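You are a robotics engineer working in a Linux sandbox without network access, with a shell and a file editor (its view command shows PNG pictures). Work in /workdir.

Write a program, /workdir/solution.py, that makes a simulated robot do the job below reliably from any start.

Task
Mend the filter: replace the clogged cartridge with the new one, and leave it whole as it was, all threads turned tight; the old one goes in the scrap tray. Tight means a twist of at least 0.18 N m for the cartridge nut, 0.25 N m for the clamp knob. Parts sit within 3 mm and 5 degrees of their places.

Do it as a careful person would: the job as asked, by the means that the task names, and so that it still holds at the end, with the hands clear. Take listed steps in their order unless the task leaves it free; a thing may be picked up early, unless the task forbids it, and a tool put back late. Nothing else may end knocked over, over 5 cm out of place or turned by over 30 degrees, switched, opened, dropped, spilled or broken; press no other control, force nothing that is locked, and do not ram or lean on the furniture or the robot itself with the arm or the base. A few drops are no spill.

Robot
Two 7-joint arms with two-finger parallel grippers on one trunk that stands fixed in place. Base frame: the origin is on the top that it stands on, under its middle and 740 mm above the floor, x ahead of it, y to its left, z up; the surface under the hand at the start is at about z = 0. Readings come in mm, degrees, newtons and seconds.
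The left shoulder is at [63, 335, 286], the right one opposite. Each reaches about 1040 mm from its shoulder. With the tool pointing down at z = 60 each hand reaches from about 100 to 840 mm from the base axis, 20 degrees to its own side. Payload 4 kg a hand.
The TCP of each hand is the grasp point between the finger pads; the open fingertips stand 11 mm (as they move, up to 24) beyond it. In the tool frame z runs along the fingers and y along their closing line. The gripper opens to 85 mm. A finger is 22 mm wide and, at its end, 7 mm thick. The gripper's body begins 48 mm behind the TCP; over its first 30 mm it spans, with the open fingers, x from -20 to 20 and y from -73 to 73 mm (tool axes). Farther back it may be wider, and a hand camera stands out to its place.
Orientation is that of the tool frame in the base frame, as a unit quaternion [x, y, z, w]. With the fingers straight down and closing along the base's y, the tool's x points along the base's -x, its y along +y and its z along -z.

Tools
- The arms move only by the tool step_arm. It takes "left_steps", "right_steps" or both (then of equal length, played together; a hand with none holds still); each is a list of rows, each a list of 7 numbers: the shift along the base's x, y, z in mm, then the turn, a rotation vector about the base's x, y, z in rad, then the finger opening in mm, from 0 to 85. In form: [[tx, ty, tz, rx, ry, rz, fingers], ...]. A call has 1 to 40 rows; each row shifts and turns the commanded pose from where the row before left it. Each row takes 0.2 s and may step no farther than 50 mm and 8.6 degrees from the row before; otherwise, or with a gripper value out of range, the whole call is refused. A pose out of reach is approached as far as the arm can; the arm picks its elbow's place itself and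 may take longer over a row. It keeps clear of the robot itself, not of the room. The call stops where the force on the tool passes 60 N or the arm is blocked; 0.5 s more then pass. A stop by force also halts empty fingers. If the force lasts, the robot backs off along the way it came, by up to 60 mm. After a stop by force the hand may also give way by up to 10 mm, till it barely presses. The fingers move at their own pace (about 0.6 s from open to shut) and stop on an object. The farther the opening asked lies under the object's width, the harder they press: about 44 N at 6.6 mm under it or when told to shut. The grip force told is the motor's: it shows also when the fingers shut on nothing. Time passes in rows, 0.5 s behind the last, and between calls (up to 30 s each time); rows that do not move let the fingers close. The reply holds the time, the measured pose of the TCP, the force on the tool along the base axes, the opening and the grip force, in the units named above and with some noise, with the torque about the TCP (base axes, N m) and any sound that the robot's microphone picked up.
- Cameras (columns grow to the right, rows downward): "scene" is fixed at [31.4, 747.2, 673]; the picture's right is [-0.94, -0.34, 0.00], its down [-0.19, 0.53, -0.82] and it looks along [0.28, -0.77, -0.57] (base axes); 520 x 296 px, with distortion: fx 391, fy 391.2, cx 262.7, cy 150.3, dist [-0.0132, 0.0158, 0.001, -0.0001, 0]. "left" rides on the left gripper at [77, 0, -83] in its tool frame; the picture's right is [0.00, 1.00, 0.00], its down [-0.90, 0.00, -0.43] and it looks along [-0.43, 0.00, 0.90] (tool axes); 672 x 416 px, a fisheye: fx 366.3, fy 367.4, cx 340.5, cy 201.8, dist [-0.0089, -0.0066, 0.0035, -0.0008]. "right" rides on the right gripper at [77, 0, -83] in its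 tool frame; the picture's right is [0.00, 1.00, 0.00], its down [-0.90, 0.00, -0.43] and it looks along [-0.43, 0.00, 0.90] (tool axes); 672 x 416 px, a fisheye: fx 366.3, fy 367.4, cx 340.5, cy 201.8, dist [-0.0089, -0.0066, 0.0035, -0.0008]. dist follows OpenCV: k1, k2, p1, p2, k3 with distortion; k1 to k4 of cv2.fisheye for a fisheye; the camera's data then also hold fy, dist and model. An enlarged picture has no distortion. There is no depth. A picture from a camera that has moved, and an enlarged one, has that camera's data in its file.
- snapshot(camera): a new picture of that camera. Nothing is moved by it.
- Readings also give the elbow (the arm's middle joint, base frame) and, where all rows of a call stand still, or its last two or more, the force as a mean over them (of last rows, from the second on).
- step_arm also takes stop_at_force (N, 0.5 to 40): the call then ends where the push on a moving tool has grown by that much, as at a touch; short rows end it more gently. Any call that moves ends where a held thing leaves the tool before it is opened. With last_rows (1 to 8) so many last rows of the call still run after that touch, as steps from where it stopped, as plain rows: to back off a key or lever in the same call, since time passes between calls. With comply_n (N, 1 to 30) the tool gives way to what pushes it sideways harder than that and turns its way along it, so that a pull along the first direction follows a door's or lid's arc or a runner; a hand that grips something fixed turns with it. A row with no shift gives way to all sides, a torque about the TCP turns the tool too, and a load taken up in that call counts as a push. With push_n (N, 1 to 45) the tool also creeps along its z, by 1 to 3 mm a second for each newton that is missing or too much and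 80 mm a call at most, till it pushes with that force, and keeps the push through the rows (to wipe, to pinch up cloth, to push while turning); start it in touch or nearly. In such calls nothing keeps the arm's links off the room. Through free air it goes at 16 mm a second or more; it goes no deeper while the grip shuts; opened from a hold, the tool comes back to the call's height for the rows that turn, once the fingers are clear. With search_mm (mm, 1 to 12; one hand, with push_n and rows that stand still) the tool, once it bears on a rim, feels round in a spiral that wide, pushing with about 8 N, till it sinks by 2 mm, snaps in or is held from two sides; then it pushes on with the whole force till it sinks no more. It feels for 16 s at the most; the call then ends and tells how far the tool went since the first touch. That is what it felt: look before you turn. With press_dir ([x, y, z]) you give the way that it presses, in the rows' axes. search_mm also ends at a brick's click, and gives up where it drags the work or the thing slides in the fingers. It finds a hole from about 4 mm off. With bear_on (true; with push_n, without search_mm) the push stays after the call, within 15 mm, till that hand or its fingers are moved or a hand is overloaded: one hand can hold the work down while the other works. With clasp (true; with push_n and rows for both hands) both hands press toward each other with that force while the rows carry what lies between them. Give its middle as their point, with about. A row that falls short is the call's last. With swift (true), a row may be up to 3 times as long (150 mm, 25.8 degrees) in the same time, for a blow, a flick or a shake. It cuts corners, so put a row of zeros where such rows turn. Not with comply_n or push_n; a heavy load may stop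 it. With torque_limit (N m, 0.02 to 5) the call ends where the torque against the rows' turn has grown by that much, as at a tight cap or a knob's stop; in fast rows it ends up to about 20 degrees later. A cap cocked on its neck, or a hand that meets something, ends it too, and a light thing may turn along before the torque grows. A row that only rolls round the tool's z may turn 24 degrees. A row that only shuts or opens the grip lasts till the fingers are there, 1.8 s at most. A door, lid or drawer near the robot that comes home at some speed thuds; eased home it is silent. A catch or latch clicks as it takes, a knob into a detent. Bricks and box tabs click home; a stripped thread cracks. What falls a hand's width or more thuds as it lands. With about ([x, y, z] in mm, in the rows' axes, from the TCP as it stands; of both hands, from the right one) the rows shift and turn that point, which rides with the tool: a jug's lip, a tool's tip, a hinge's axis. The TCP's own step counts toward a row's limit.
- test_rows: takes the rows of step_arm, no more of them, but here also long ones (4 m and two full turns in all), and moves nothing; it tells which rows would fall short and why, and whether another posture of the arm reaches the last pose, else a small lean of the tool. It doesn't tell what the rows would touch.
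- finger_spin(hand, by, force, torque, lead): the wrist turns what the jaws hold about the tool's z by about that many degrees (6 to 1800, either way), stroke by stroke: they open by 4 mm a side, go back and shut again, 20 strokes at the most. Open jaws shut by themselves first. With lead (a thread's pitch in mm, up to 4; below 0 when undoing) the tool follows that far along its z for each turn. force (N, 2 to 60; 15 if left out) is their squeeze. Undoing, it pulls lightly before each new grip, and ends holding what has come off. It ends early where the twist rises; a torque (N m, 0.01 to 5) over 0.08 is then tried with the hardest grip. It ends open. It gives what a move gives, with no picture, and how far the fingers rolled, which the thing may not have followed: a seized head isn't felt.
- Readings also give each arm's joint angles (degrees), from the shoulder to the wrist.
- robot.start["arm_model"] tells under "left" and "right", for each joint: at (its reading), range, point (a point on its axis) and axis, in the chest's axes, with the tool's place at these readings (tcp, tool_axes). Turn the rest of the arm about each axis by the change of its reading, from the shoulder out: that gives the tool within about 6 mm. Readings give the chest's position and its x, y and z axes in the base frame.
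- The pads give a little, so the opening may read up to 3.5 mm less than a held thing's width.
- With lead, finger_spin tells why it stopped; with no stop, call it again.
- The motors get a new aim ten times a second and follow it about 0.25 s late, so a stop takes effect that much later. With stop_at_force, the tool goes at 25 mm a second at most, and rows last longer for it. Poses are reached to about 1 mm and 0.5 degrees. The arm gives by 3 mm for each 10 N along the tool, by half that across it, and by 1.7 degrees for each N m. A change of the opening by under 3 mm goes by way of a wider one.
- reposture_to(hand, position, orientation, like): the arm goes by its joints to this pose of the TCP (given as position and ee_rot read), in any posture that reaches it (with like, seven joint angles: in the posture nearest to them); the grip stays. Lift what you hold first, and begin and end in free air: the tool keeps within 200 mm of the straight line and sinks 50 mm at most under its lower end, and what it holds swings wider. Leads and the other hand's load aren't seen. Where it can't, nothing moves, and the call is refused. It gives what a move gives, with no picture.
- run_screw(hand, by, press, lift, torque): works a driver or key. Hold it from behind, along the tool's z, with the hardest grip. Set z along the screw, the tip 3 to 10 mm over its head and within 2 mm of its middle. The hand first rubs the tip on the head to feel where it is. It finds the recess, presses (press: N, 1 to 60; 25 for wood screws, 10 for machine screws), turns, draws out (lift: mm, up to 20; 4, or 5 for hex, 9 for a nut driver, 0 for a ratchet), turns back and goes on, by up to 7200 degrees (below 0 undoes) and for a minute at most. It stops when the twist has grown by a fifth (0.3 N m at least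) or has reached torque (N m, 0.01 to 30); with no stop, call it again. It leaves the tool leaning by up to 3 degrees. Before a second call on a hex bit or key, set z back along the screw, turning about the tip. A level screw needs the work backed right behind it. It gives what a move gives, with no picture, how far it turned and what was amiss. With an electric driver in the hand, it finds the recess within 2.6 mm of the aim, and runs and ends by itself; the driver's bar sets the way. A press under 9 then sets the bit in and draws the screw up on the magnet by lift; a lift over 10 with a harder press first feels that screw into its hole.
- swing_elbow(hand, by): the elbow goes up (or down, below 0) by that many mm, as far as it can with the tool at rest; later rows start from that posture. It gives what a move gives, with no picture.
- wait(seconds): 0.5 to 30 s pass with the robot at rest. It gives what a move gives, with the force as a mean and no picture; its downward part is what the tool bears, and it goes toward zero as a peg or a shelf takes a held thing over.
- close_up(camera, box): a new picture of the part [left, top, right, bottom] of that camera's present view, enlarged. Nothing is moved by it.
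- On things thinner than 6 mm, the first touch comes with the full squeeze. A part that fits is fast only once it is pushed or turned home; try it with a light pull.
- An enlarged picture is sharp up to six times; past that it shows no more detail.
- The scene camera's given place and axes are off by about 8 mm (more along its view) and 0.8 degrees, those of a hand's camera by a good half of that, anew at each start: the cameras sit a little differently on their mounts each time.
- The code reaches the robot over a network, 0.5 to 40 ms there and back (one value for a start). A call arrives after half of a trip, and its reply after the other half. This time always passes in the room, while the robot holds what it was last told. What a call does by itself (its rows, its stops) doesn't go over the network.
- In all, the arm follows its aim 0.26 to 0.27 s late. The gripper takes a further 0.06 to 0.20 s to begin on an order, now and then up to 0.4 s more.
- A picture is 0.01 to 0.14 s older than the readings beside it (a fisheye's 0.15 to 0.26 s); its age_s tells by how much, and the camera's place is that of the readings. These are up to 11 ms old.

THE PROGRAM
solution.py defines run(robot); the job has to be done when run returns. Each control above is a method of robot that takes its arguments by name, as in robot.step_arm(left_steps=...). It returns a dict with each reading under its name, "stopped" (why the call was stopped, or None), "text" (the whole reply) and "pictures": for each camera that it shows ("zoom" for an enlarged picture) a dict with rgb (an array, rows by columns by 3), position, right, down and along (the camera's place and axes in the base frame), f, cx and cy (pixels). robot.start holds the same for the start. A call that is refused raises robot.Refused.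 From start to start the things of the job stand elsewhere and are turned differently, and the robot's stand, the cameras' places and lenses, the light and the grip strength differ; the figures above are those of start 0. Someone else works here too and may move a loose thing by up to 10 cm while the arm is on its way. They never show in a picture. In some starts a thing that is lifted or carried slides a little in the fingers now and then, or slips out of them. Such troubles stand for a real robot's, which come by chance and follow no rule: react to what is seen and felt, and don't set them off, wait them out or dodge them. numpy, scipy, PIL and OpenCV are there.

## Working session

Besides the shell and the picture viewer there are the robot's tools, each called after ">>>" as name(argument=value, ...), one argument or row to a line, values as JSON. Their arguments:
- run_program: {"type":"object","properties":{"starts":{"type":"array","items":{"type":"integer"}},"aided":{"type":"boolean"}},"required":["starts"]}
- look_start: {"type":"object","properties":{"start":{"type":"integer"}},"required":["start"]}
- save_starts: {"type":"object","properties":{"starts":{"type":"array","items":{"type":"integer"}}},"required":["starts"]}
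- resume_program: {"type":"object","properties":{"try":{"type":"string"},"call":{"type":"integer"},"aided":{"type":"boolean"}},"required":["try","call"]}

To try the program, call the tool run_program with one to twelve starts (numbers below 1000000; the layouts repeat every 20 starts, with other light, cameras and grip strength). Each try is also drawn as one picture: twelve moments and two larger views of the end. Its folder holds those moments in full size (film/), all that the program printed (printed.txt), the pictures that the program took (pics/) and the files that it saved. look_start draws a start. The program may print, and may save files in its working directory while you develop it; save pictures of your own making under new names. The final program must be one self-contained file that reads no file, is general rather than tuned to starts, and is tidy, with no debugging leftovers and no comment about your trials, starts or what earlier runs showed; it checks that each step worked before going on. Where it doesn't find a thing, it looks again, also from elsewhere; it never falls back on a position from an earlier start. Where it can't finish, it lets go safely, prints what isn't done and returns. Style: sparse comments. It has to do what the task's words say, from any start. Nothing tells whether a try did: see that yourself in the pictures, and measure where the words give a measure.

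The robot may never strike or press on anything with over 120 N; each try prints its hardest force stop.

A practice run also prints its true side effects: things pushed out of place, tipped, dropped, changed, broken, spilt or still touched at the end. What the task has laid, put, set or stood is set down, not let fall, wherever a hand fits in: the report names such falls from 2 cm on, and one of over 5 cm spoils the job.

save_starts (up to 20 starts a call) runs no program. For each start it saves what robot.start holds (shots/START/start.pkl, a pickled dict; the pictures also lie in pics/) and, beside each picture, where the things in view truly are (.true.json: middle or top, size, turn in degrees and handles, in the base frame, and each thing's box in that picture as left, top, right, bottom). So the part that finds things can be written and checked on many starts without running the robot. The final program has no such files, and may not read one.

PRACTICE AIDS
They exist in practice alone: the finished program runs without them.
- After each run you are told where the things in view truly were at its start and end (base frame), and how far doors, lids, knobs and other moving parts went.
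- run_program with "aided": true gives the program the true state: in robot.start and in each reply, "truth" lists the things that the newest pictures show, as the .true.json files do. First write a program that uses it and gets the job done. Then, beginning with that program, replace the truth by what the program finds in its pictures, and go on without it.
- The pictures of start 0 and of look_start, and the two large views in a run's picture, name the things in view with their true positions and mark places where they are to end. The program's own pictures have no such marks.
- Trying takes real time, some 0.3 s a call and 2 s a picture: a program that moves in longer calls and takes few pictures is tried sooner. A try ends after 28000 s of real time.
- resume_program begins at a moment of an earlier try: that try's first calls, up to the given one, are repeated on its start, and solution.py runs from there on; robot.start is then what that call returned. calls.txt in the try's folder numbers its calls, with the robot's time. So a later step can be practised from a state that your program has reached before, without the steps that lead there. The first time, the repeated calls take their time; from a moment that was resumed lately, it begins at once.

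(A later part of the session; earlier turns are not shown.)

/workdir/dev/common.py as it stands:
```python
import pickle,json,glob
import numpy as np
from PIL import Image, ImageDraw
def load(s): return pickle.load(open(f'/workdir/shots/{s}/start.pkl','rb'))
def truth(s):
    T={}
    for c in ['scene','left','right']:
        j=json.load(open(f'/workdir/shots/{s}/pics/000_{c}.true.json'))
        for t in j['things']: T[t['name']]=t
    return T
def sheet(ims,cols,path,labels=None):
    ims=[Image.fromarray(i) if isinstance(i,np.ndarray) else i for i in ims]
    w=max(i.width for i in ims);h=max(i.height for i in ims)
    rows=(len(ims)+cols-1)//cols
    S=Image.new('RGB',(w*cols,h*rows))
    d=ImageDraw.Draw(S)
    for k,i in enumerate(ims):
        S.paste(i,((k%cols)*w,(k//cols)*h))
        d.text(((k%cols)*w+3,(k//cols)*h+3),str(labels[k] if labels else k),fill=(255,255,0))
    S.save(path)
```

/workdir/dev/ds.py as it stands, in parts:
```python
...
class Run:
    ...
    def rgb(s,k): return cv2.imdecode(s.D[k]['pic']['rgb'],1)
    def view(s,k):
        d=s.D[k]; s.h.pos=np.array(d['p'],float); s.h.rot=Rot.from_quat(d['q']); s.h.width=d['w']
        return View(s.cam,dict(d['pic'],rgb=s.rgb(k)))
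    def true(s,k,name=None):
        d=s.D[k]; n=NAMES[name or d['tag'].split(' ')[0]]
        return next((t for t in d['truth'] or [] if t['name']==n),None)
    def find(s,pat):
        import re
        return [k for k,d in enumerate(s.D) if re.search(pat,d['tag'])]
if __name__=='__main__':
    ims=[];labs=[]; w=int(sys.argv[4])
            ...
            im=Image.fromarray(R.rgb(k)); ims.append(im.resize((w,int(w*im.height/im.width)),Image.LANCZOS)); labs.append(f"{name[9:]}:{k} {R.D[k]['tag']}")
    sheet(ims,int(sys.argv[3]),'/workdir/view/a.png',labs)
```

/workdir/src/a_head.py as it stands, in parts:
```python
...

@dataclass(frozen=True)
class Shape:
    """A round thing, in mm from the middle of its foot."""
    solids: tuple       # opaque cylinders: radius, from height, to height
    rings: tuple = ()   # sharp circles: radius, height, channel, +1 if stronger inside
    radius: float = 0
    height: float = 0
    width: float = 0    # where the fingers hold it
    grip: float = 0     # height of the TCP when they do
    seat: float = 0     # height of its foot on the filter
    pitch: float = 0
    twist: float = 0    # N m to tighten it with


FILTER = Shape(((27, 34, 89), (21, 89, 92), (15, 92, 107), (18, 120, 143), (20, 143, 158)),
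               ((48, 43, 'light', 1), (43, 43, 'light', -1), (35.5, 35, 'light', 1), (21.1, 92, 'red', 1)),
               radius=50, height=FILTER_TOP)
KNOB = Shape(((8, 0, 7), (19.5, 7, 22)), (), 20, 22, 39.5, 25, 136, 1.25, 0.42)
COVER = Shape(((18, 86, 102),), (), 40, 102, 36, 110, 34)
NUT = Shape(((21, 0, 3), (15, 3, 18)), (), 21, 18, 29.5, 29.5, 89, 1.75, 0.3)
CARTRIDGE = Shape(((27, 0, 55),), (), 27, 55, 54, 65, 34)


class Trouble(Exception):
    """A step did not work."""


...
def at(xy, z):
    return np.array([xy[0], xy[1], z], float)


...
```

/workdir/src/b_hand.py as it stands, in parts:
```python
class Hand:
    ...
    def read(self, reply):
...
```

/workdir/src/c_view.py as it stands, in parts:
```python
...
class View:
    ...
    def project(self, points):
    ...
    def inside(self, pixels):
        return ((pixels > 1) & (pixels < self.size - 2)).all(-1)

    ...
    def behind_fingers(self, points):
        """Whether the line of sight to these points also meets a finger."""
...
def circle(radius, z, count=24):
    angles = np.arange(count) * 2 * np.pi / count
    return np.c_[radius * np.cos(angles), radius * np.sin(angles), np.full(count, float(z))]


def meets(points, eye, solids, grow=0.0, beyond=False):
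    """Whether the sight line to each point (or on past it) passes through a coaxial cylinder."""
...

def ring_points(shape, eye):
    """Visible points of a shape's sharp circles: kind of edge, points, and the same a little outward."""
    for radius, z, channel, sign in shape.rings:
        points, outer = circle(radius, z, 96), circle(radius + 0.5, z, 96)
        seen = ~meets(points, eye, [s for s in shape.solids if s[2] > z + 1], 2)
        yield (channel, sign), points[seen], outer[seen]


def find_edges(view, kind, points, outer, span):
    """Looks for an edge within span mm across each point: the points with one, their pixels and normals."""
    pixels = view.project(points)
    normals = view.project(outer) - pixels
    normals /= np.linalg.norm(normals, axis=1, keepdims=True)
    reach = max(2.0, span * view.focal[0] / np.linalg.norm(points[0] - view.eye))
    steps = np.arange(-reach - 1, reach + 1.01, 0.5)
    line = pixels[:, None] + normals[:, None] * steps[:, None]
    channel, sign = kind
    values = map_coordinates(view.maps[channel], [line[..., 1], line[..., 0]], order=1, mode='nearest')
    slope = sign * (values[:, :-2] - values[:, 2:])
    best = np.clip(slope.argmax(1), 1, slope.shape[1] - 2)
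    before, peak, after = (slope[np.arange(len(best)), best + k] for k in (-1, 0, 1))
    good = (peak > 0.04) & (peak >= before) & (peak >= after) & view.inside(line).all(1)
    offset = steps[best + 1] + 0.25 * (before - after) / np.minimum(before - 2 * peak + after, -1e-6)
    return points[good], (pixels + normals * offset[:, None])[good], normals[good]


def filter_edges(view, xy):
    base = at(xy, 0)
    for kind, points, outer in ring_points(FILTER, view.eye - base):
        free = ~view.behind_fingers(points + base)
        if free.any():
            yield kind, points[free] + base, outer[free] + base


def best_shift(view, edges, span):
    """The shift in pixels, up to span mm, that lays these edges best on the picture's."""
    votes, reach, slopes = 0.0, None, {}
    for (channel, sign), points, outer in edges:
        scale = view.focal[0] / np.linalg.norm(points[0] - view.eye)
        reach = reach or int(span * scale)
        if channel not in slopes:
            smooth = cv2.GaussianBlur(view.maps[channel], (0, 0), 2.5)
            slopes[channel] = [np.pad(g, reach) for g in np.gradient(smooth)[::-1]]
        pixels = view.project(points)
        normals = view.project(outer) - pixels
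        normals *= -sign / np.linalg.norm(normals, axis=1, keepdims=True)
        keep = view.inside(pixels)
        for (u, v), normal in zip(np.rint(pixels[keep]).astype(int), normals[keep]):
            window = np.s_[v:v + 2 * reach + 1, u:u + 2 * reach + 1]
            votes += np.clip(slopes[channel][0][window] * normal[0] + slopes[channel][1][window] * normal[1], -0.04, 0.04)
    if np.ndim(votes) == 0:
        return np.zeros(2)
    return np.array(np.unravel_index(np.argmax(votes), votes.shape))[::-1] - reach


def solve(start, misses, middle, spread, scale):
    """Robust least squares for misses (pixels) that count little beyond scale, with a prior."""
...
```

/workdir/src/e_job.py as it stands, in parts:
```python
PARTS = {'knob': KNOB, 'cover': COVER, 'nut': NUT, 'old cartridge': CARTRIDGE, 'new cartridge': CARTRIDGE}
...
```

```bash
cd /workdir; cat > dev/inhand.py <<'E'
from ds import *
for name in sys.argv[1:]:
    R=Run(name); out=[]
    for k in R.find('lifted|over|picked|on rod'):
        d=R.D[k]; t=R.true(k); sh=PARTS[[p for p in PARTS if d['tag'].startswith(p)][0]]
        if not t: out.append(d['tag'][:3]+'?'); continue
        e=Rot.from_quat(d['q']).inv().apply(np.array(t['centre'])-d['p'])-[0,0,sh.grip-sh.height/2]
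        if np.abs(e).max()>1.9 or t['tilt']>1: out.append(f"{d['tag']} {np.round(e,1)} t{t['tilt']}")
    print(name,out)
E
cd dev; python inhand.py $(cd ../runs; ls -d 013*)
```

```text
013_start1 ['knob lifted [ 0.5 -0.1  1.1] t4', 'knob over spot [ 0.4 -0.1  1.8] t3', 'cover seated [ 0.8  0.5 41.9] t0', 'cover lifted [ 2.   0.  -2.1] t0', 'cover set [ 2.6  2.6 71.9] t0', 'cover wide [-0.8 -0.8 90. ] t0', 'cover below [-0.8 -0.8 90. ] t0', 'cover seated [ 0.1  1.1 46.7] t0']
013_start12 []
013_start13 ['knob over spot [0.3 0.  1.9] t0', 'cover seated [ 0.5  2.1 39.5] t0', 'cover set [ 1.   0.6 67.6] t0', 'old cartridge over spot [0.6 0.3 7.5] t0', 'nut over rod [ 0.1 -0.5 -3.2] t0', 'nut on rod [-0.3  0.1 -2.8] t0', 'cover wide [ 1.9 -0.2 91.3] t0', 'cover below [ 1.9 -0.2 91.4] t0', 'cover seated [-0.6 -1.8 47. ] t0']
013_start14 ['cover seated [-0.2  0.2 39.8] t0', 'cover set [-1.   1.  70.3] t0', 'old cartridge over spot [-0.3 -0.4  0. ] t7', 'cover wide [ 0.  -1.4 88.7] t0', 'cover below [ 0.  -1.4 88.8] t0', 'cover seated [ 0.4  0.2 46.1] t0', 'knob over rod [ 0.5 -0.1 -2. ] t0', 'knob on rod [ 0.2 -0.  -2.4] t0']
013_start16 ['knob lifted [-0.3 -0.3  2.2] t0', 'knob over spot [-0.8 -0.1  2.1] t0', 'cover seated [-0.5 -0.5 39.1] t0', 'cover lifted [-0.8  0.3 -2. ] t0', 'cover set [-1.2  2.3 70.1] t0', 'nut over spot [-0.8  0.4 -3.2] t0', 'cover wide [-0.4  0.2 89.5] t0', 'cover below [-0.4  0.2 89.6] t0', 'cover seated [ 0.5 -0.7 45.3] t0']
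013_start2 ['knob over spot [-0.9  0.3  1.9] t0', 'cover seated [-0.2  0.7 40.5] t0']
013_start4 ['knob lifted [0.4 0.4 2. ] t0', 'cover seated [-1.2  1.3 42.7] t0', 'cover set [-0.8  0.  71.3] t0', 'cover wide [ 1.2 -0.6 88.9] t0', 'cover below [ 1.2 -0.5 88.9] t0', 'cover seated [-0.3 -0.6 45.7] t0']
013_start5 ['knob lifted [-0.4 -0.1  2.9] t0', 'knob over spot [-0.2 -0.2  2.3] t0', 'cover seated [ 1.  -0.7 41. ] t0', 'cover set [ 2.1 -0.  69.7] t0', 'old cartridge over spot [ 0.3 -0.1 -1.6] t14']
013_start6 ['cover seated [-0.1  0.1 40. ] t0', 'cover set [ 1.3 -0.9 69.3] t0', 'nut over spot [-0.7  0.5 -1.9] t0', 'cover wide [-0.8 -0.4 90. ] t0', 'cover below [-0.9 -0.4 90.1] t0', 'cover seated [-0.7 -0.3 46.2] t0']
013_start7 ['cover seated [ 0.5  0.5 41.4] t0', 'cover set [ 0.9 -1.  69.5] t0', 'nut over rod [ 0.8 -0.2 -1.9] t0', 'cover wide [-0.9  1.1 89.4] t0', 'cover below [-0.8  1.2 89.4] t0', 'cover seated [-0.4  0.7 46.2] t0']
013_start8 ['knob lifted [0.6 0.4 2. ] t0', 'knob over spot [-0.2 -0.3  2.3] t0', 'cover seated [-0.2 -0.3 40.5] t0', 'cover set [-0.5 -1.4 69.4] t0', 'nut lifted [-0.8  0.3 -1.7] t3', 'nut over spot [ 0.   0.  -1.9] t2', 'old cartridge over spot [ 0.1 -0.4 -1.3] t7', 'cover wide [ 0.8  0.7 91. ] t0', 'cover below [ 0.8  1.  91. ] t0', 'cover seated [ 0.3  0.7 45.9] t0']
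013_start9 ['knob lifted [-0.2 -0.5  2. ] t0', 'cover seated [-0.8 -0.4 40.4] t0', 'cover set [ 0.   0.5 68.7] t0', 'nut over spot [ 1.2  0.2 -2.2] t0', 'cover wide [ 2.5 -0.1 89.3] t0', 'cover below [ 2.5 -0.1 89.4] t0', 'cover seated [-0.7 -0.9 45.5] t0']
```

```bash
cd /workdir; python - <<'E'
import sys; sys.path.insert(0,'/workdir/dev')
from common import *
for s in range(20):
    S=load(s); print(s,S['right_position'],S['right_joint angles'],'L',S['left_position'],S['left_joint angles'][0],S['left_joint angles'][-1])
print(load(0)['arm_model']['right']['range'])
E
sed -n 1,9p runs/013_start12/log.txt | cut -c1-200; grep -h "new cartridge wide\|new cartridge between" runs/013*/log.txt | awk '{print $7,$9,$10}' | tr '\n' ' '; grep -h " J \|joint angles" runs/00[3-6]*/printed.txt | head -3 | cut -c1-300
```

```text
0 [454.4, -70.3, 373.2] [25.6, 22.7, -12.5, 66.4, 4.8, 91.4, 142.9] L [326.1, 187.5, 420.6] 32.1 151.9
1 [372.9, -49.1, 413.5] [41.7, 14.8, 0.0, 69.6, 0.0, 95.5, 138.3] L [428.8, 422.4, 367.9] 8.2 -160.8
2 [459.6, -8.8, 375.3] [34.9, 28.7, -7.3, 56.2, 3.5, 95.3, 139.0] L [453.7, 462.1, 337.4] 14.5 -148.6
3 [453.3, -76.4, 376.1] [21.4, 22.6, -18.4, 66.7, 7.0, 91.7, 141.7] L [388.9, 245.3, 344.7] -28.8 159.4
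4 [355.1, -124.5, 368.8] [10.1, 7.9, -28.7, 87.6, 3.8, 85.4, 141.1] L [330.4, 179.7, 380.0] 27.3 151.2
5 [375.8, 18.1, 313.6] [47.8, 22.3, 0.3, 77.2, -0.1, 80.5, 132.5] L [305.6, 449.2, 438.5] -59.0 -149.7
6 [374.8, -32.1, 338.4] [39.3, 17.0, -5.6, 80.5, 1.6, 82.5, 135.2] L [438.0, 415.5, 350.5] 14.6 -160.1
7 [456.7, -51.8, 384.9] [29.0, 24.5, -10.4, 61.3, 4.3, 94.5, 141.9] L [435.2, 376.8, 412.7] 30.2 -164.1
8 [367.7, -78.9, 425.9] [38.0, 11.7, -1.4, 71.4, 0.3, 96.8, 140.7] L [305.6, 219.2, 413.9] 50.7 151.9
9 [375.8, 17.6, 313.5] [47.8, 22.3, 0.3, 77.3, -0.1, 80.4, 132.5] L [297.8, 454.6, 419.4] -62.7 -146.8
10 [459.6, -20.5, 359.5] [29.0, 28.0, -16.1, 61.1, 7.5, 91.8, 136.9] L [333.4, 316.8, 389.5] -84.8 -157.9
11 [459.6, -12.3, 364.8] [36.9, 27.9, -2.7, 59.1, 1.3, 93.0, 140.8] L [386.2, 494.0, 347.3] -3.7 -149.0
12 [350.5, -297.7, 409.8] [108.9, -29.2, 62.8, 92.0, 26.2, 101.0, 135.9] L [454.3, 70.8, 371.6] 26.3 143.3
13 [372.5, 54.6, 313.7] [51.7, 25.8, 1.6, 71.7, -0.7, 82.4, 129.8] L [379.6, 527.6, 392.9] -8.0 -143.3
14 [375.8, 15.3, 313.4] [47.2, 22.1, -0.3, 77.6, 0.1, 80.3, 132.5] L [398.1, 428.3, 359.9] 2.7 -161.2
15 [358.6, -113.3, 385.1] [15.6, 8.8, -24.3, 83.4, 3.7, 88.6, 140.3] L [455.8, 295.7, 370.5] -41.5 151.2
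16 [459.3, -18.6, 373.7] [35.6, 27.5, -4.3, 58.3, 2.0, 94.3, 140.8] L [406.1, 477.5, 380.9] 5.3 -150.8
17 [364.4, -93.1, 356.0] [22.8, 11.0, -18.6, 85.7, 3.5, 83.8, 138.6] L [369.5, 274.1, 388.3] 117.1 133.1
18 [374.4, -35.5, 313.5] [38.1, 17.3, -6.6, 84.7, 2.0, 78.1, 135.2] L [358.6, 288.3, 348.2] 123.1 117.0
19 [458.6, -34.1, 360.7] [25.1, 27.1, -20.6, 63.0, 9.2, 91.4, 136.7] L [291.0, 356.0, 438.6] -77.0 -149.1
[[-175.0, 175.0], [-126.0, 126.0], [-175.0, 175.0], [2.0, 145.0], [-175.0, 175.0], [-117.0, 117.0], [-175.0, 175.0]]
1 step_a 0 4.6 p [350.5, -297.8, 409.8] yaw -0.0 F [0.0, 0.0, 1.1] T [0.0, -0.01, 0.01] w 85.4 gf 0.1
2 step_a 1 5.3 p [350.5, -297.8, 409.8] yaw -0.0 F [-0.19, -0.06, 0.15] T [0.01, 0.02, 0.0] w 85.4 gf 0.0
3 step_a 4 6.8 p [272.6, -168.6, 395.8] yaw 0.2 F [-0.1, -0.3, -0.4] T [-0.03, -0.02, 0.0] w 85.4 gf 0.1
4 wait 0 7.8 p [272.9, -168.9, 395.7] yaw 0.1 F [-0.21, 0.31, 0.12] T [0.0, -0.02, 0.01] w 85.4 gf 0.1
5 snapshot 0  []
6 step_a 3 9.3 p [382.8, -109.4, 395.0] yaw 0.1 F [-0.3, -0.3, -0.1] T [0.03, -0.02, 0.02] w 85.4 gf 0.1
7 wait 0 10.3 p [382.7, -109.7, 395.3] yaw 0.1 F [-0.04, -0.27, -0.24] T [0.0, -0.01, -0.01] w 85.4 gf 0.0
8 snapshot 1  []
9 step_a 4 11.8 p [379.6, -73.0, 395.8] yaw 0.1 F [0.0, -1.1, -0.7] T [0.01, -0.01, -0.01] w 85.4 gf 0.0 right hand out of reach, approached as far as the arm can: row 1 (row 1: joint 1, 6 at its end 
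[('cartridge', 97.0, 28.0], [('cartridge', 97.0, 28.0], [('cartridge', 120.0, 28.0], [('cartridge', 120.0, 28.0], [('cartridge', 152.0, 28.0], [('cartridge', 152.0, 28.0], [('cartridge', 60.0, 28.0], [('cartridge', 60.0, 28.0], [('cartridge', 29.0, 28.0], [('cartridge', 29.0, 28.0], [('cartridge', 83.0, 28.0], [('cartridge', 83.0, 28.0], [('cartridge', 65.0, 28.0], [('cartridge', 65.0, 28.0], [('cartridge', 67.0, 28.0], [('cartridge', 67.0, 28.0], [('cartridge', 44.0, 28.0], [('cartridge', 44.0, 28.0], [('cartridge', 91.0, 28.0], [('cartridge', 91.0, 28.0], ['stopped', 'text', 'clock', 'left_position', 'left_ee_rot', 'left_contact_force', 'left_mean force', 'left_torque', 'left_gripper_width', 'left_grip_force', 'left_joint angles', 'left_elbow', 'right_position', 'right_ee_rot', 'right_contact_force', 'right_mean force', 'right_torque', 'right_gripper
['stopped', 'text', 'clock', 'left_position', 'left_ee_rot', 'left_contact_force', 'left_mean force', 'left_torque', 'left_gripper_width', 'left_grip_force', 'left_joint angles', 'left_elbow', 'right_position', 'right_ee_rot', 'right_contact_force', 'right_mean force', 'right_torque', 'right_gripper
['stopped', 'text', 'clock', 'left_position', 'left_ee_rot', 'left_contact_force', 'left_mean force', 'left_torque', 'left_gripper_width', 'left_grip_force', 'left_joint angles', 'left_elbow', 'right_position', 'right_ee_rot', 'right_contact_force', 'right_mean force', 'right_torque', 'right_gripper
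```

```bash
cd /workdir; cat >> src/c_view.py <<'E'


def outline_edges(view, shape, foot, rot):
    """The end circles of a nearly upright part, where they bound it in a view."""
    eye = rot.inv().apply(view.eye - foot)
    ends = [(r, z) for r, low, high in shape.solids for z in (low, high)]
    points, outer = (np.concatenate([circle(r + grow, z, 96) for r, z in ends]) for grow in (0, 0.3))
    keep = ~meets(outer, eye, shape.solids, beyond=True)
    points, outer = foot + rot.apply(points[keep]), foot + rot.apply(outer[keep])
    free = ~view.behind_fingers(points)
    return [(shape.edge, points[free], outer[free])] if free.any() else []


def fit_part(view, shape, pose, spread, span):
    """Fits the free values of pose(values) -> (foot, rotation) to a part's outline; also gives the share met."""
    def moved(points, values):
        new_foot, new_rot = pose(values)
        return view.project(new_foot + (new_rot * rot.inv()).apply(points - foot))

    spread = np.array(spread, float)
    x = zero = np.zeros(len(spread))
    foot, rot = pose(x)
    edges = outline_edges(view, shape, foot, rot)
    if not edges:
        return x, 0.0
    middle = edges[0][1].mean(0, keepdims=True)
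    mark = view.project(middle) + best_shift(view, edges, span)
    x, _ = solve(x, lambda v: (moved(middle, v) - mark)[0] * 4, zero, spread, 1e3)
    for span in (3, 2, 1.2):
        foot, rot = pose(x)
        edges = outline_edges(view, shape, foot, rot)
        if not edges:
            return x, 0.0
        points, pixels, normals = find_edges(view, *edges[0], span)
        if len(points) < 10:
            return x, 0.0
        scale = view.focal[0] / np.linalg.norm(foot - view.eye)
        x, misses = solve(x, lambda v: ((moved(points, v) - pixels) * normals).sum(1), zero, spread, 0.4 * span * scale)
    return x, (np.abs(misses) < 0.9 * scale).sum() / len(edges[0][1])
E
python - <<'E'
s=open('/workdir/src/a_head.py').read()
a=s.index("@dataclass"); b=s.index("class Trouble")
s=s[:a]+'''@dataclass(frozen=True)
class Shape:
    """A round part, in mm from the middle of its foot."""
    solids: tuple                 # opaque cylinders: radius, from height, to height
    radius: float
    height: float
    width: float                  # where the fingers hold it
    grip: float                   # height of the TCP when they do
    seat: float                   # height of its foot on the filter
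    mouth: float                  # how far over the seat it first has to fit
    pitch: float = 0
    twist: float = 0              # N m to tighten it with
    edge: tuple = ('light', -1)   # channel that shows its outline, and its sign inside


KNOB = Shape(((8, 0, 7), (19.5, 8, 21)), 20, 22, 39.5, 25, 136, 7, pitch=1.25, twist=0.42)
COVER = Shape(((18, 86, 102),), 40, 102, 36, 110, 34, 23)
NUT = Shape(((21, 0, 3), (15, 3, 18)), 21, 18, 29.5, 29.5, 89, 11, pitch=1.75, twist=0.3, edge=('red', 1))
CARTRIDGE = Shape(((27, 0, 55),), 27, 55, 54, 65, 34, 7)

# The closed filter: its opaque cylinders, and its sharp circles as radius, height, channel and sign inside.
FILTER_SOLIDS = ((27, 34, 89), (21, 89, 92), (15, 92, 107), (18, 120, 143), (20, 143, 158))
FILTER_RINGS = ((48, 43, 'light', 1), (43, 43, 'light', -1), (35.5, 35, 'light', 1), (21.1, 92, 'red', 1))


'''+s[b:]
open('/workdir/src/a_head.py','w').write(s)
s=open('/workdir/src/c_view.py').read()
a=s.index("def ring_points"); b=s.index("def find_edges")
s=s[:a]+s[b:]
a=s.index("def filter_edges"); b=s.index("def best_shift")
s=s[:a]+'''def filter_edges(view, xy):
    """The filter's sharp circles where they show: kind of edge, points, and the same a little outward."""
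    base = at(xy, 0)
    for radius, z, *kind in FILTER_RINGS:
        points, outer = circle(radius, z, 96), circle(radius + 0.5, z, 96)
        hidden = meets(points, view.eye - base, [s for s in FILTER_SOLIDS if s[2] > z + 1], 2)
        seen = ~hidden & ~view.behind_fingers(points + base)
        if seen.any():
            yield kind, points[seen] + base, outer[seen] + base


'''+s[b:]
open('/workdir/src/c_view.py','w').write(s)
E
cat > dev/t_dims.py <<'E'
from ds import *
from scipy.optimize import least_squares
import dataclasses
I=Rot.identity()
runs=[Run(n.split('/')[-1]) for n in sorted(glob.glob('/workdir/runs/013*'))]
for key,shape,circ in [('knob',KNOB,[(19.5,8),(19.5,21)]),('cover',COVER,[(18,86),(18,102)]),('nut',NUT,[(21,0),(21,3),(15,18)]),('new',CARTRIDGE,[(27,0),(27,55)])]:
    obs=[]; groups={}
    for R in runs:
        ks=R.find(f'^{key}.* (set|below|between)')
        for k in ks:
            v=R.view(k); t=R.true(k)
            if not t: continue
            c=at(t['centre'],0)
            x,met=fit_part(v,shape,lambda x:(c+[*x,0],I),[10,10],10)
            kind,pts,outer=outline_edges(v,shape,c+[*x,0],I)[0]
            P,U,N=find_edges(v,kind,pts,outer,1.5); L=P-c-[*x,0]
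            g=groups.setdefault(R.name,len(groups))
            idx=np.array([np.argmin([abs(np.hypot(*l[:2])-r)+abs(l[2]-z) for r,z in circ]) for l in L])
            obs.append((g,v,c,L[:,:2]/np.hypot(*L[:,:2].T)[:,None],idx,U,N,x,met,R.D[k]['tag']))
    def f(p):
        C=p[:2*len(circ)].reshape(-1,2); X=p[2*len(circ):].reshape(-1,2)
        return np.concatenate([((v.project(c+np.c_[X[g]+d*C[idx,:1],C[idx,1]])-U)*N).sum(1)/4 for g,v,c,d,idx,U,N,*_ in obs]+[X.ravel()/.3])
    r=least_squares(f,np.r_[np.ravel(circ),np.zeros(2*len(groups))],loss='soft_l1',f_scale=.5)
    print(key,np.round(r.x[:2*len(circ)],2),'med px',np.median(np.abs(r.fun))*4,'met',np.round(np.percentile([o[8] for o in obs],[0,10,50]),2),'err',np.round(np.abs([o[7] for o in obs]).max(),2))
E
cd dev; time python t_dims.py
```

```text
knob [18.98 10.59 18.94 21.58] med px 1.930671135127328 met [0.53 0.56 0.65] err 2.39
cover [ 17.88  86.76  17.88 103.35] med px 0.5776634803215218 met [0.75 0.96 1.  ] err 1.38Traceback (most recent call last):
  File "/workdir/dev/t_dims.py", line 23, in <module>
    r=least_squares(f,np.r_[np.ravel(circ),np.zeros(2*len(groups))],loss='soft_l1',f_scale=.5)
    return func(*args, **kwargs)
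    vector_fun = VectorFunction(
        fun_wrapped,
    ...<6 lines>...
        workers=workers
    )
    self._update_fun()
    ~~~~~~~~~~~~~~~~^^
    self.f = self.fun_wrapped(xp_copy(self.x))
             ~~~~~~~~~~~~~~~~^^^^^^^^^^^^^^^^^
    return np.atleast_1d(self.fun(x))
                         ~~~~~~~~^^^
    return self.f(x, *self.args, **self.kwargs)
           ~~~~~~^^^^^^^^^^^^^^^^^^^^^^^^^^^^^^
  File "/workdir/dev/t_dims.py", line 22, in f
    return np.concatenate([((v.project(c+np.c_[X[g]+d*C[idx,:1],C[idx,1]])-U)*N).sum(1)/4 for g,v,c,d,idx,U,N,*_ in obs]+[X.ravel()/.3])
                                                      ~^^^^^^^^
IndexError: arrays used as indices must be of integer (or boolean) type

real	0m16.894s
user	0m15.602s
sys	0m1.448s
```

```bash
cd /workdir/dev; cat > t_ov.py <<'E'
from ds import *
I=Rot.identity(); ims=[]
def draw(v,rgb,shape,foot,rot,txt):
    im=rgb.copy()
    for kind,pts,outer in outline_edges(v,shape,foot,rot):
        for p in v.project(pts): cv2.circle(im,tuple(np.round(p).astype(int)),1,(255,0,255),-1)
        for p in find_edges(v,kind,pts,outer,1.2)[1]: cv2.circle(im,tuple(np.round(p).astype(int)),1,(0,255,255),-1)
    cv2.putText(im,txt,(130,160),0,0.7,(255,255,0),2); return im[130:550,126:546]
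if __name__=='__main__':
  for n in ('013_start1','013_start16'):
    R=Run(n)
    for key,shape in (('knob',KNOB),('nut',NUT)):
        for k in R.find(f'^{key}.* (set|between)'):
            v=R.view(k); c=at(R.true(k)['centre'],0); x,met=fit_part(v,shape,lambda x:(c+[*x,0],I),[10,10],10)
            ims.append(draw(v,R.rgb(k),shape,c+[*x,0],I,f'{np.round(x,1)} {met:.2f}'))
  sheet(ims,4,'/workdir/view/a.png')
E
python t_ov.py
```

```text
(no output)
```

View /workdir/view/a.png

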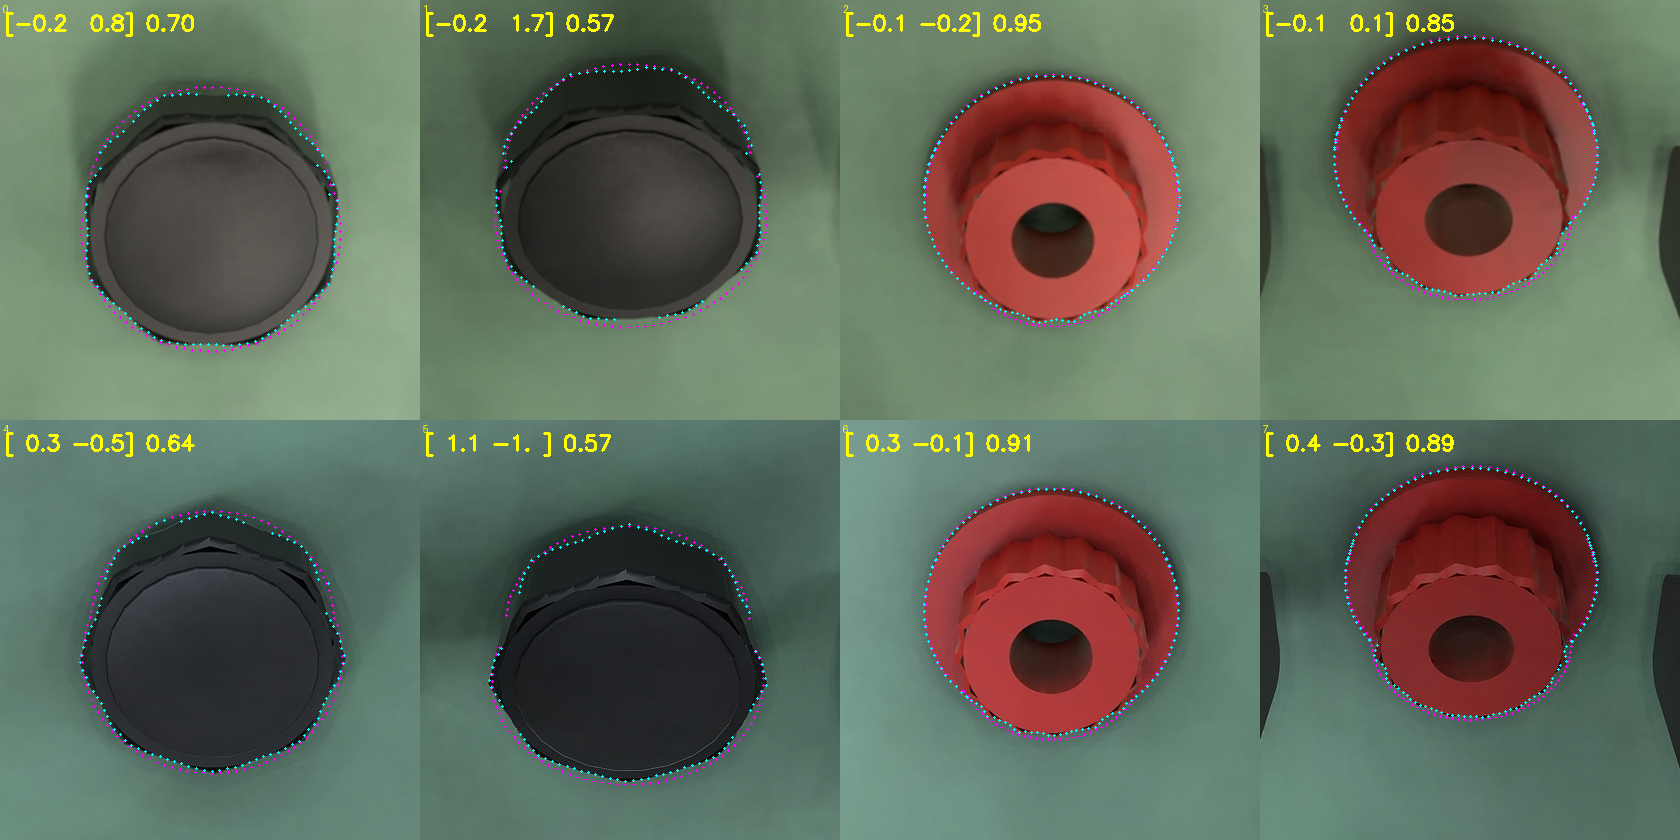

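```bash
cd /workdir && ls -la . src dev runs && cat src/a_head.py src/b_hand.py
```

```text
.:
total 76
drwxr-xr-x  9 agent agent  4096 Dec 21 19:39 .
drwxr-xr-x 22 root  root   4096 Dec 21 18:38 ..
drwxr-xr-x  2 agent agent  4096 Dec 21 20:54 dev
drwxr-xr-x  2 agent agent  4096 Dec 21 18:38 pics
drwxr-xr-x 38 agent agent  4096 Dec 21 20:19 runs
drwxr-xr-x 22 agent agent  4096 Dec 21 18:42 shots
-rw-r--r--  1 agent agent 38977 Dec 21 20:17 solution.py
drwxr-xr-x  2 agent agent  4096 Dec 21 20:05 src
drwxr-xr-x  3 agent agent  4096 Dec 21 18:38 start0
drwxr-xr-x  2 agent agent  4096 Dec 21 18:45 view

dev:
total 68
drwxr-xr-x 2 agent agent 4096 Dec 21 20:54 .
drwxr-xr-x 9 agent agent 4096 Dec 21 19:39 ..
-rw-r--r-- 1 agent agent 3179 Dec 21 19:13 base.py
-rw-r--r-- 1 agent agent 1658 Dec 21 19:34 cal010.pkl
-rw-r--r-- 1 agent agent  802 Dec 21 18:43 common.py
-rw-r--r-- 1 agent agent 1419 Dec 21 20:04 ds.py
-rw-r--r-- 1 agent agent 4918 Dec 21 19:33 fit1.py
-rw-r--r-- 1 agent agent 1113 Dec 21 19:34 fit2.py
-rw-r--r-- 1 agent agent 2904 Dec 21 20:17 hooks.py
-rw-r--r-- 1 agent agent  485 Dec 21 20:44 inhand.py
-rw-r--r-- 1 agent agent 1077 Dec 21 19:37 seg.py
-rw-r--r-- 1 agent agent  631 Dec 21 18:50 sh.py
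-rw-r--r-- 1 agent agent 1521 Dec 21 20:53 t_dims.py
-rw-r--r-- 1 agent agent  866 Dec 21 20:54 t_ov.py
-rw-r--r-- 1 agent agent 1120 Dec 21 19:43 t_survey.py
-rw-r--r-- 1 agent agent 1342 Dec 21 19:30 vis0.py

runs:
total 152
drwxr-xr-x 38 agent agent 4096 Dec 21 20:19 .
drwxr-xr-x  9 agent agent 4096 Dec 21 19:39 ..
drwxr-xr-x  4 agent agent 4096 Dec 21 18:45 002_start0
drwxr-xr-x  4 agent agent 4096 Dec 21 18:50 003_start0
drwxr-xr-x  4 agent agent 4096 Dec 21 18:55 004_start0
drwxr-xr-x  4 agent agent 4096 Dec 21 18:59 005_start0
drwxr-xr-x  4 agent agent 4096 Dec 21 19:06 006_start0
drwxr-xr-x  4 agent agent 4096 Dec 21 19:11 007_start0
drwxr-xr-x  4 agent agent 4096 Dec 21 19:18 008_start0
drwxr-xr-x  4 agent agent 4096 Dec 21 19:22 009_start0
drwxr-xr-x  4 agent agent 4096 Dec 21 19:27 010_start1
drwxr-xr-x  4 agent agent 4096 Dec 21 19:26 010_start11
drwxr-xr-x  4 agent agent 4096 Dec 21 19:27 010_start12
drwxr-xr-x  4 agent agent 4096 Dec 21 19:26 010_start16
drwxr-xr-x  4 agent agent 4096 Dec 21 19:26 010_start17
drwxr-xr-x  4 agent agent 4096 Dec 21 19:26 010_start19
drwxr-xr-x  4 agent agent 4096 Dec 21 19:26 010_start2
drwxr-xr-x  4 agent agent 4096 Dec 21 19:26 010_start3
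drwxr-xr-x  4 agent agent 4096 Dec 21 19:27 010_start5
drwxr-xr-x  4 agent agent 4096 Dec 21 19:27 010_start7
drwxr-xr-x  4 agent agent 4096 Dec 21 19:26 010_start8
drwxr-xr-x  4 agent agent 4096 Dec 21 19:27 010_start9
drwxr-xr-x  4 agent agent 4096 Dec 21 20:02 011_start0
drwxr-xr-x  4 agent agent 4096 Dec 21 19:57 011_start5
drwxr-xr-x  4 agent agent 4096 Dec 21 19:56 011_start9
drwxr-xr-x  4 agent agent 4096 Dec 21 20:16 012_start3
drwxr-xr-x  4 agent agent 4096 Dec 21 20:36 013_start1
drwxr-xr-x  4 agent agent 4096 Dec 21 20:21 013_start12
drwxr-xr-x  4 agent agent 4096 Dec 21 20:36 013_start13
drwxr-xr-x  4 agent agent 4096 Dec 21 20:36 013_start14
drwxr-xr-x  4 agent agent 4096 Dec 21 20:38 013_start16
drwxr-xr-x  4 agent agent 4096 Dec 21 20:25 013_start2
drwxr-xr-x  4 agent agent 4096 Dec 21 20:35 013_start4
drwxr-xr-x  4 agent agent 4096 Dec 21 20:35 013_start5
drwxr-xr-x  4 agent agent 4096 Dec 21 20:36 013_start6
drwxr-xr-x  4 agent agent 4096 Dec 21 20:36 013_start7
drwxr-xr-x  4 agent agent 4096 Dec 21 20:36 013_start8
drwxr-xr-x  4 agent agent 4096 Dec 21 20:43 013_start9

src:
total 56
drwxr-xr-x 2 agent agent  4096 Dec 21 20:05 .
drwxr-xr-x 9 agent agent  4096 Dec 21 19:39 ..
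-rw-r--r-- 1 agent agent  2447 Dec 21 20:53 a_head.py
-rw-r--r-- 1 agent agent  4972 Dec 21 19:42 b_hand.py
-rw-r--r-- 1 agent agent 11850 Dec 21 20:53 c_view.py
-rw-r--r-- 1 agent agent  4935 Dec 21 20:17 d_scene.py
-rw-r--r-- 1 agent agent 13792 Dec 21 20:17 e_job.py
"""Mends the filter with the right arm, guided by that hand's camera and by touch."""
import re
from dataclasses import dataclass

import cv2
import numpy as np
from scipy.ndimage import map_coordinates
from scipy.spatial.transform import Rotation as Rot

UP = np.array([0.0, 0.0, 1.0])
FINGERS_DOWN = Rot.from_quat([0, 1, 0, 0])
ROD_TOP = 143
FILTER_TOP = 158
WRIST = 310


@dataclass(frozen=True)
class Shape:
    """A round part, in mm from the middle of its foot."""
    solids: tuple                 # opaque cylinders: radius, from height, to height
    radius: float
    height: float
    width: float                  # where the fingers hold it
    grip: float                   # height of the TCP when they do
    seat: float                   # height of its foot on the filter
    mouth: float                  # how far over the seat it first has to fit
    pitch: float = 0
    twist: float = 0              # N m to tighten it with
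    edge: tuple = ('light', -1)   # channel that shows its outline, and its sign inside


KNOB = Shape(((8, 0, 7), (19.5, 8, 21)), 20, 22, 39.5, 25, 136, 7, pitch=1.25, twist=0.42)
COVER = Shape(((18, 86, 102),), 40, 102, 36, 110, 34, 23)
NUT = Shape(((21, 0, 3), (15, 3, 18)), 21, 18, 29.5, 29.5, 89, 11, pitch=1.75, twist=0.3, edge=('red', 1))
CARTRIDGE = Shape(((27, 0, 55),), 27, 55, 54, 65, 34, 7)

# The closed filter: its opaque cylinders, and its sharp circles as radius, height, channel and sign inside.
FILTER_SOLIDS = ((27, 34, 89), (21, 89, 92), (15, 92, 107), (18, 120, 143), (20, 143, 158))
FILTER_RINGS = ((48, 43, 'light', 1), (43, 43, 'light', -1), (35.5, 35, 'light', 1), (21.1, 92, 'red', 1))


class Trouble(Exception):
    """A step did not work."""


class Slipped(Trouble):
    """The held part has left the fingers."""


def attitude(yaw, tilt=0.0):
    """Fingers down with the camera looking along yaw, then swung by tilt that way."""
    return Rot.from_euler('ZY', [yaw, -tilt], degrees=True) * FINGERS_DOWN


def heading(angle):
    return np.array([np.cos(np.radians(angle)), np.sin(np.radians(angle)), 0.0])


def wrap(angle):
    return (angle + 180) % 360 - 180


def at(xy, z):
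    return np.array([xy[0], xy[1], z], float)


def gap(a, b):
    return float(np.hypot(a[0] - b[0], a[1] - b[1]))


def finger_reach(opening):
    """How far the fingertips stand beyond the TCP."""
    return np.interp(opening, [0, 30, 38, 54, 70, 85], [24, 23.5, 22.6, 20, 16.5, 11])


class Hand:
    """The right hand: what it was told, what it reads, and its basic moves."""

    def __init__(self, robot):
        self.robot = robot
        self.yaw, self.wrist = 0.0, robot.start['right_joint angles'][-1]
        self.opening = 85.0
        self.held = None
        self.read(robot.start)
        self.resync()

    def read(self, reply):
        self.pos = np.array(reply['right_position'], float)
        self.rot = Rot.from_quat(reply['right_ee_rot'])
        self.width = reply['right_gripper_width']
        self.force = np.array(reply.get('right_mean force', reply['right_contact_force']), float)
        self.torque = reply['right_torque'][2]
        wrist = reply['right_joint angles'][-1]
        expected = self.yaw + wrist - self.wrist
        closing = self.rot.apply([0, 1, 0])
        self.yaw = expected + wrap(np.degrees(np.arctan2(-closing[0], closing[1])) - expected)
        self.wrist = wrist

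    def resync(self):
        self.aim, self.aim_rot, self.aim_yaw = self.pos.copy(), self.rot, self.yaw
        fingers = self.rot.apply(UP)
        self.aim_tilt = np.degrees(np.arctan2(fingers @ heading(self.yaw), -fingers[2]))

    def rows(self, path, step=45, turn=8):
        """Rows from the commanded pose through a path of (position, yaw, tilt)."""
        rows, rot = [], self.aim_rot
        last = np.r_[self.aim, self.aim_yaw, self.aim_tilt]
        for pos, yaw, tilt in path:
            way = np.r_[pos, yaw, tilt] - last
            count = int(np.ceil(max(1, np.linalg.norm(way[:3]) / step, np.hypot(*way[3:]) / turn)))
            for k in range(1, count + 1):
                new = attitude(*(last + way * k / count)[3:])
                rows.append([float(v) for v in (*way[:3] / count, *(new * rot.inv()).as_rotvec(), self.opening)])
                rot = new
            last = last + way
        return rows

    def play(self, rows, **options):
        """Runs rows; True if all of them ran."""
        for first in range(0, len(rows), 40):
            reply = self.robot.step_arm(right_steps=rows[first:first + 40], **options)
            self.read(reply)
            cut = bool(reply['stopped']) or 'out of reach' in reply['text']
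            if cut and "on the row's line" in reply['text']:
                way = np.array(rows[0][:3]) / (np.linalg.norm(rows[0][:3]) + 1e-9)
                self.aim = self.aim + way * (way @ (self.pos - self.aim))
            elif cut:
                self.resync()
            if self.held and (self.width < self.held.width - 8 or 'left the tool' in reply['text']):
                self.resync()
                self.held = None
                raise Slipped('a part slipped out of the fingers')
            if cut:
                return False
        return True

    def attempt(self, pos=None, yaw=None, tilt=None, step=45, turn=8, rest=0, **options):
        pos = self.aim if pos is None else np.array(pos, float)
        yaw = self.aim_yaw if yaw is None else yaw
        tilt = self.aim_tilt if tilt is None else tilt
        rows = self.rows([(pos, yaw, tilt)], step, turn) + [[0.0] * 6 + [float(self.opening)]] * rest
        self.aim, self.aim_rot, self.aim_yaw, self.aim_tilt = pos.copy(), attitude(yaw, tilt), yaw, tilt
        return self.play(rows, **options)

    def go(self, pos=None, yaw=None, tilt=None, **options):
        if not self.attempt(pos, yaw, tilt, **options):
            raise Trouble('the arm was stopped on its way')

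    def settle(self, pos, yaw=None, tilt=0.0, within=0.45):
        """Goes to a pose and takes out what is left of the sideways error."""
        self.go(pos, yaw, tilt, rest=1)
        for _ in range(4):
            error = (pos - self.pos) * [1, 1, 0]
            if np.linalg.norm(error) < within:
                break
            self.go(self.aim + 0.7 * error, rest=1)

    def rise(self, z):
        if self.aim[2] < z - 0.5:
            self.go(at(self.aim, z), step=30)

    def feel_down(self, z, force=4.0, step=4):
        """Sinks to z or to the first touch; True at a touch."""
        return not self.attempt(at(self.aim, z), step=step, stop_at_force=force)

    def roll(self, yaw, rise=0.0, **options):
        return self.attempt(self.aim + rise * UP, yaw, 0.0, turn=23.5, **options)

    def fingers(self, opening):
        self.opening = float(np.clip(opening, 0, 85))
        self.play([[0.0] * 6 + [self.opening]])

    def pause(self):
        self.read(self.robot.wait(seconds=0.5))

    def short_rows(self, path, turn=15):
        """For each test row along a path, whether it would fall short."""
        rows = self.rows(path, 1000, turn)
        found = re.search(r'fall short: rows? ([\d, ]+)', self.robot.test_rows(right_steps=rows)['text'])
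        short = np.zeros(len(rows), bool)
        if found:
            short[[int(k) - 1 for k in re.findall(r'\d+', found.group(1))]] = True
        return short

    def reaches(self, path):
        return not self.short_rows(path, 30).any()
```

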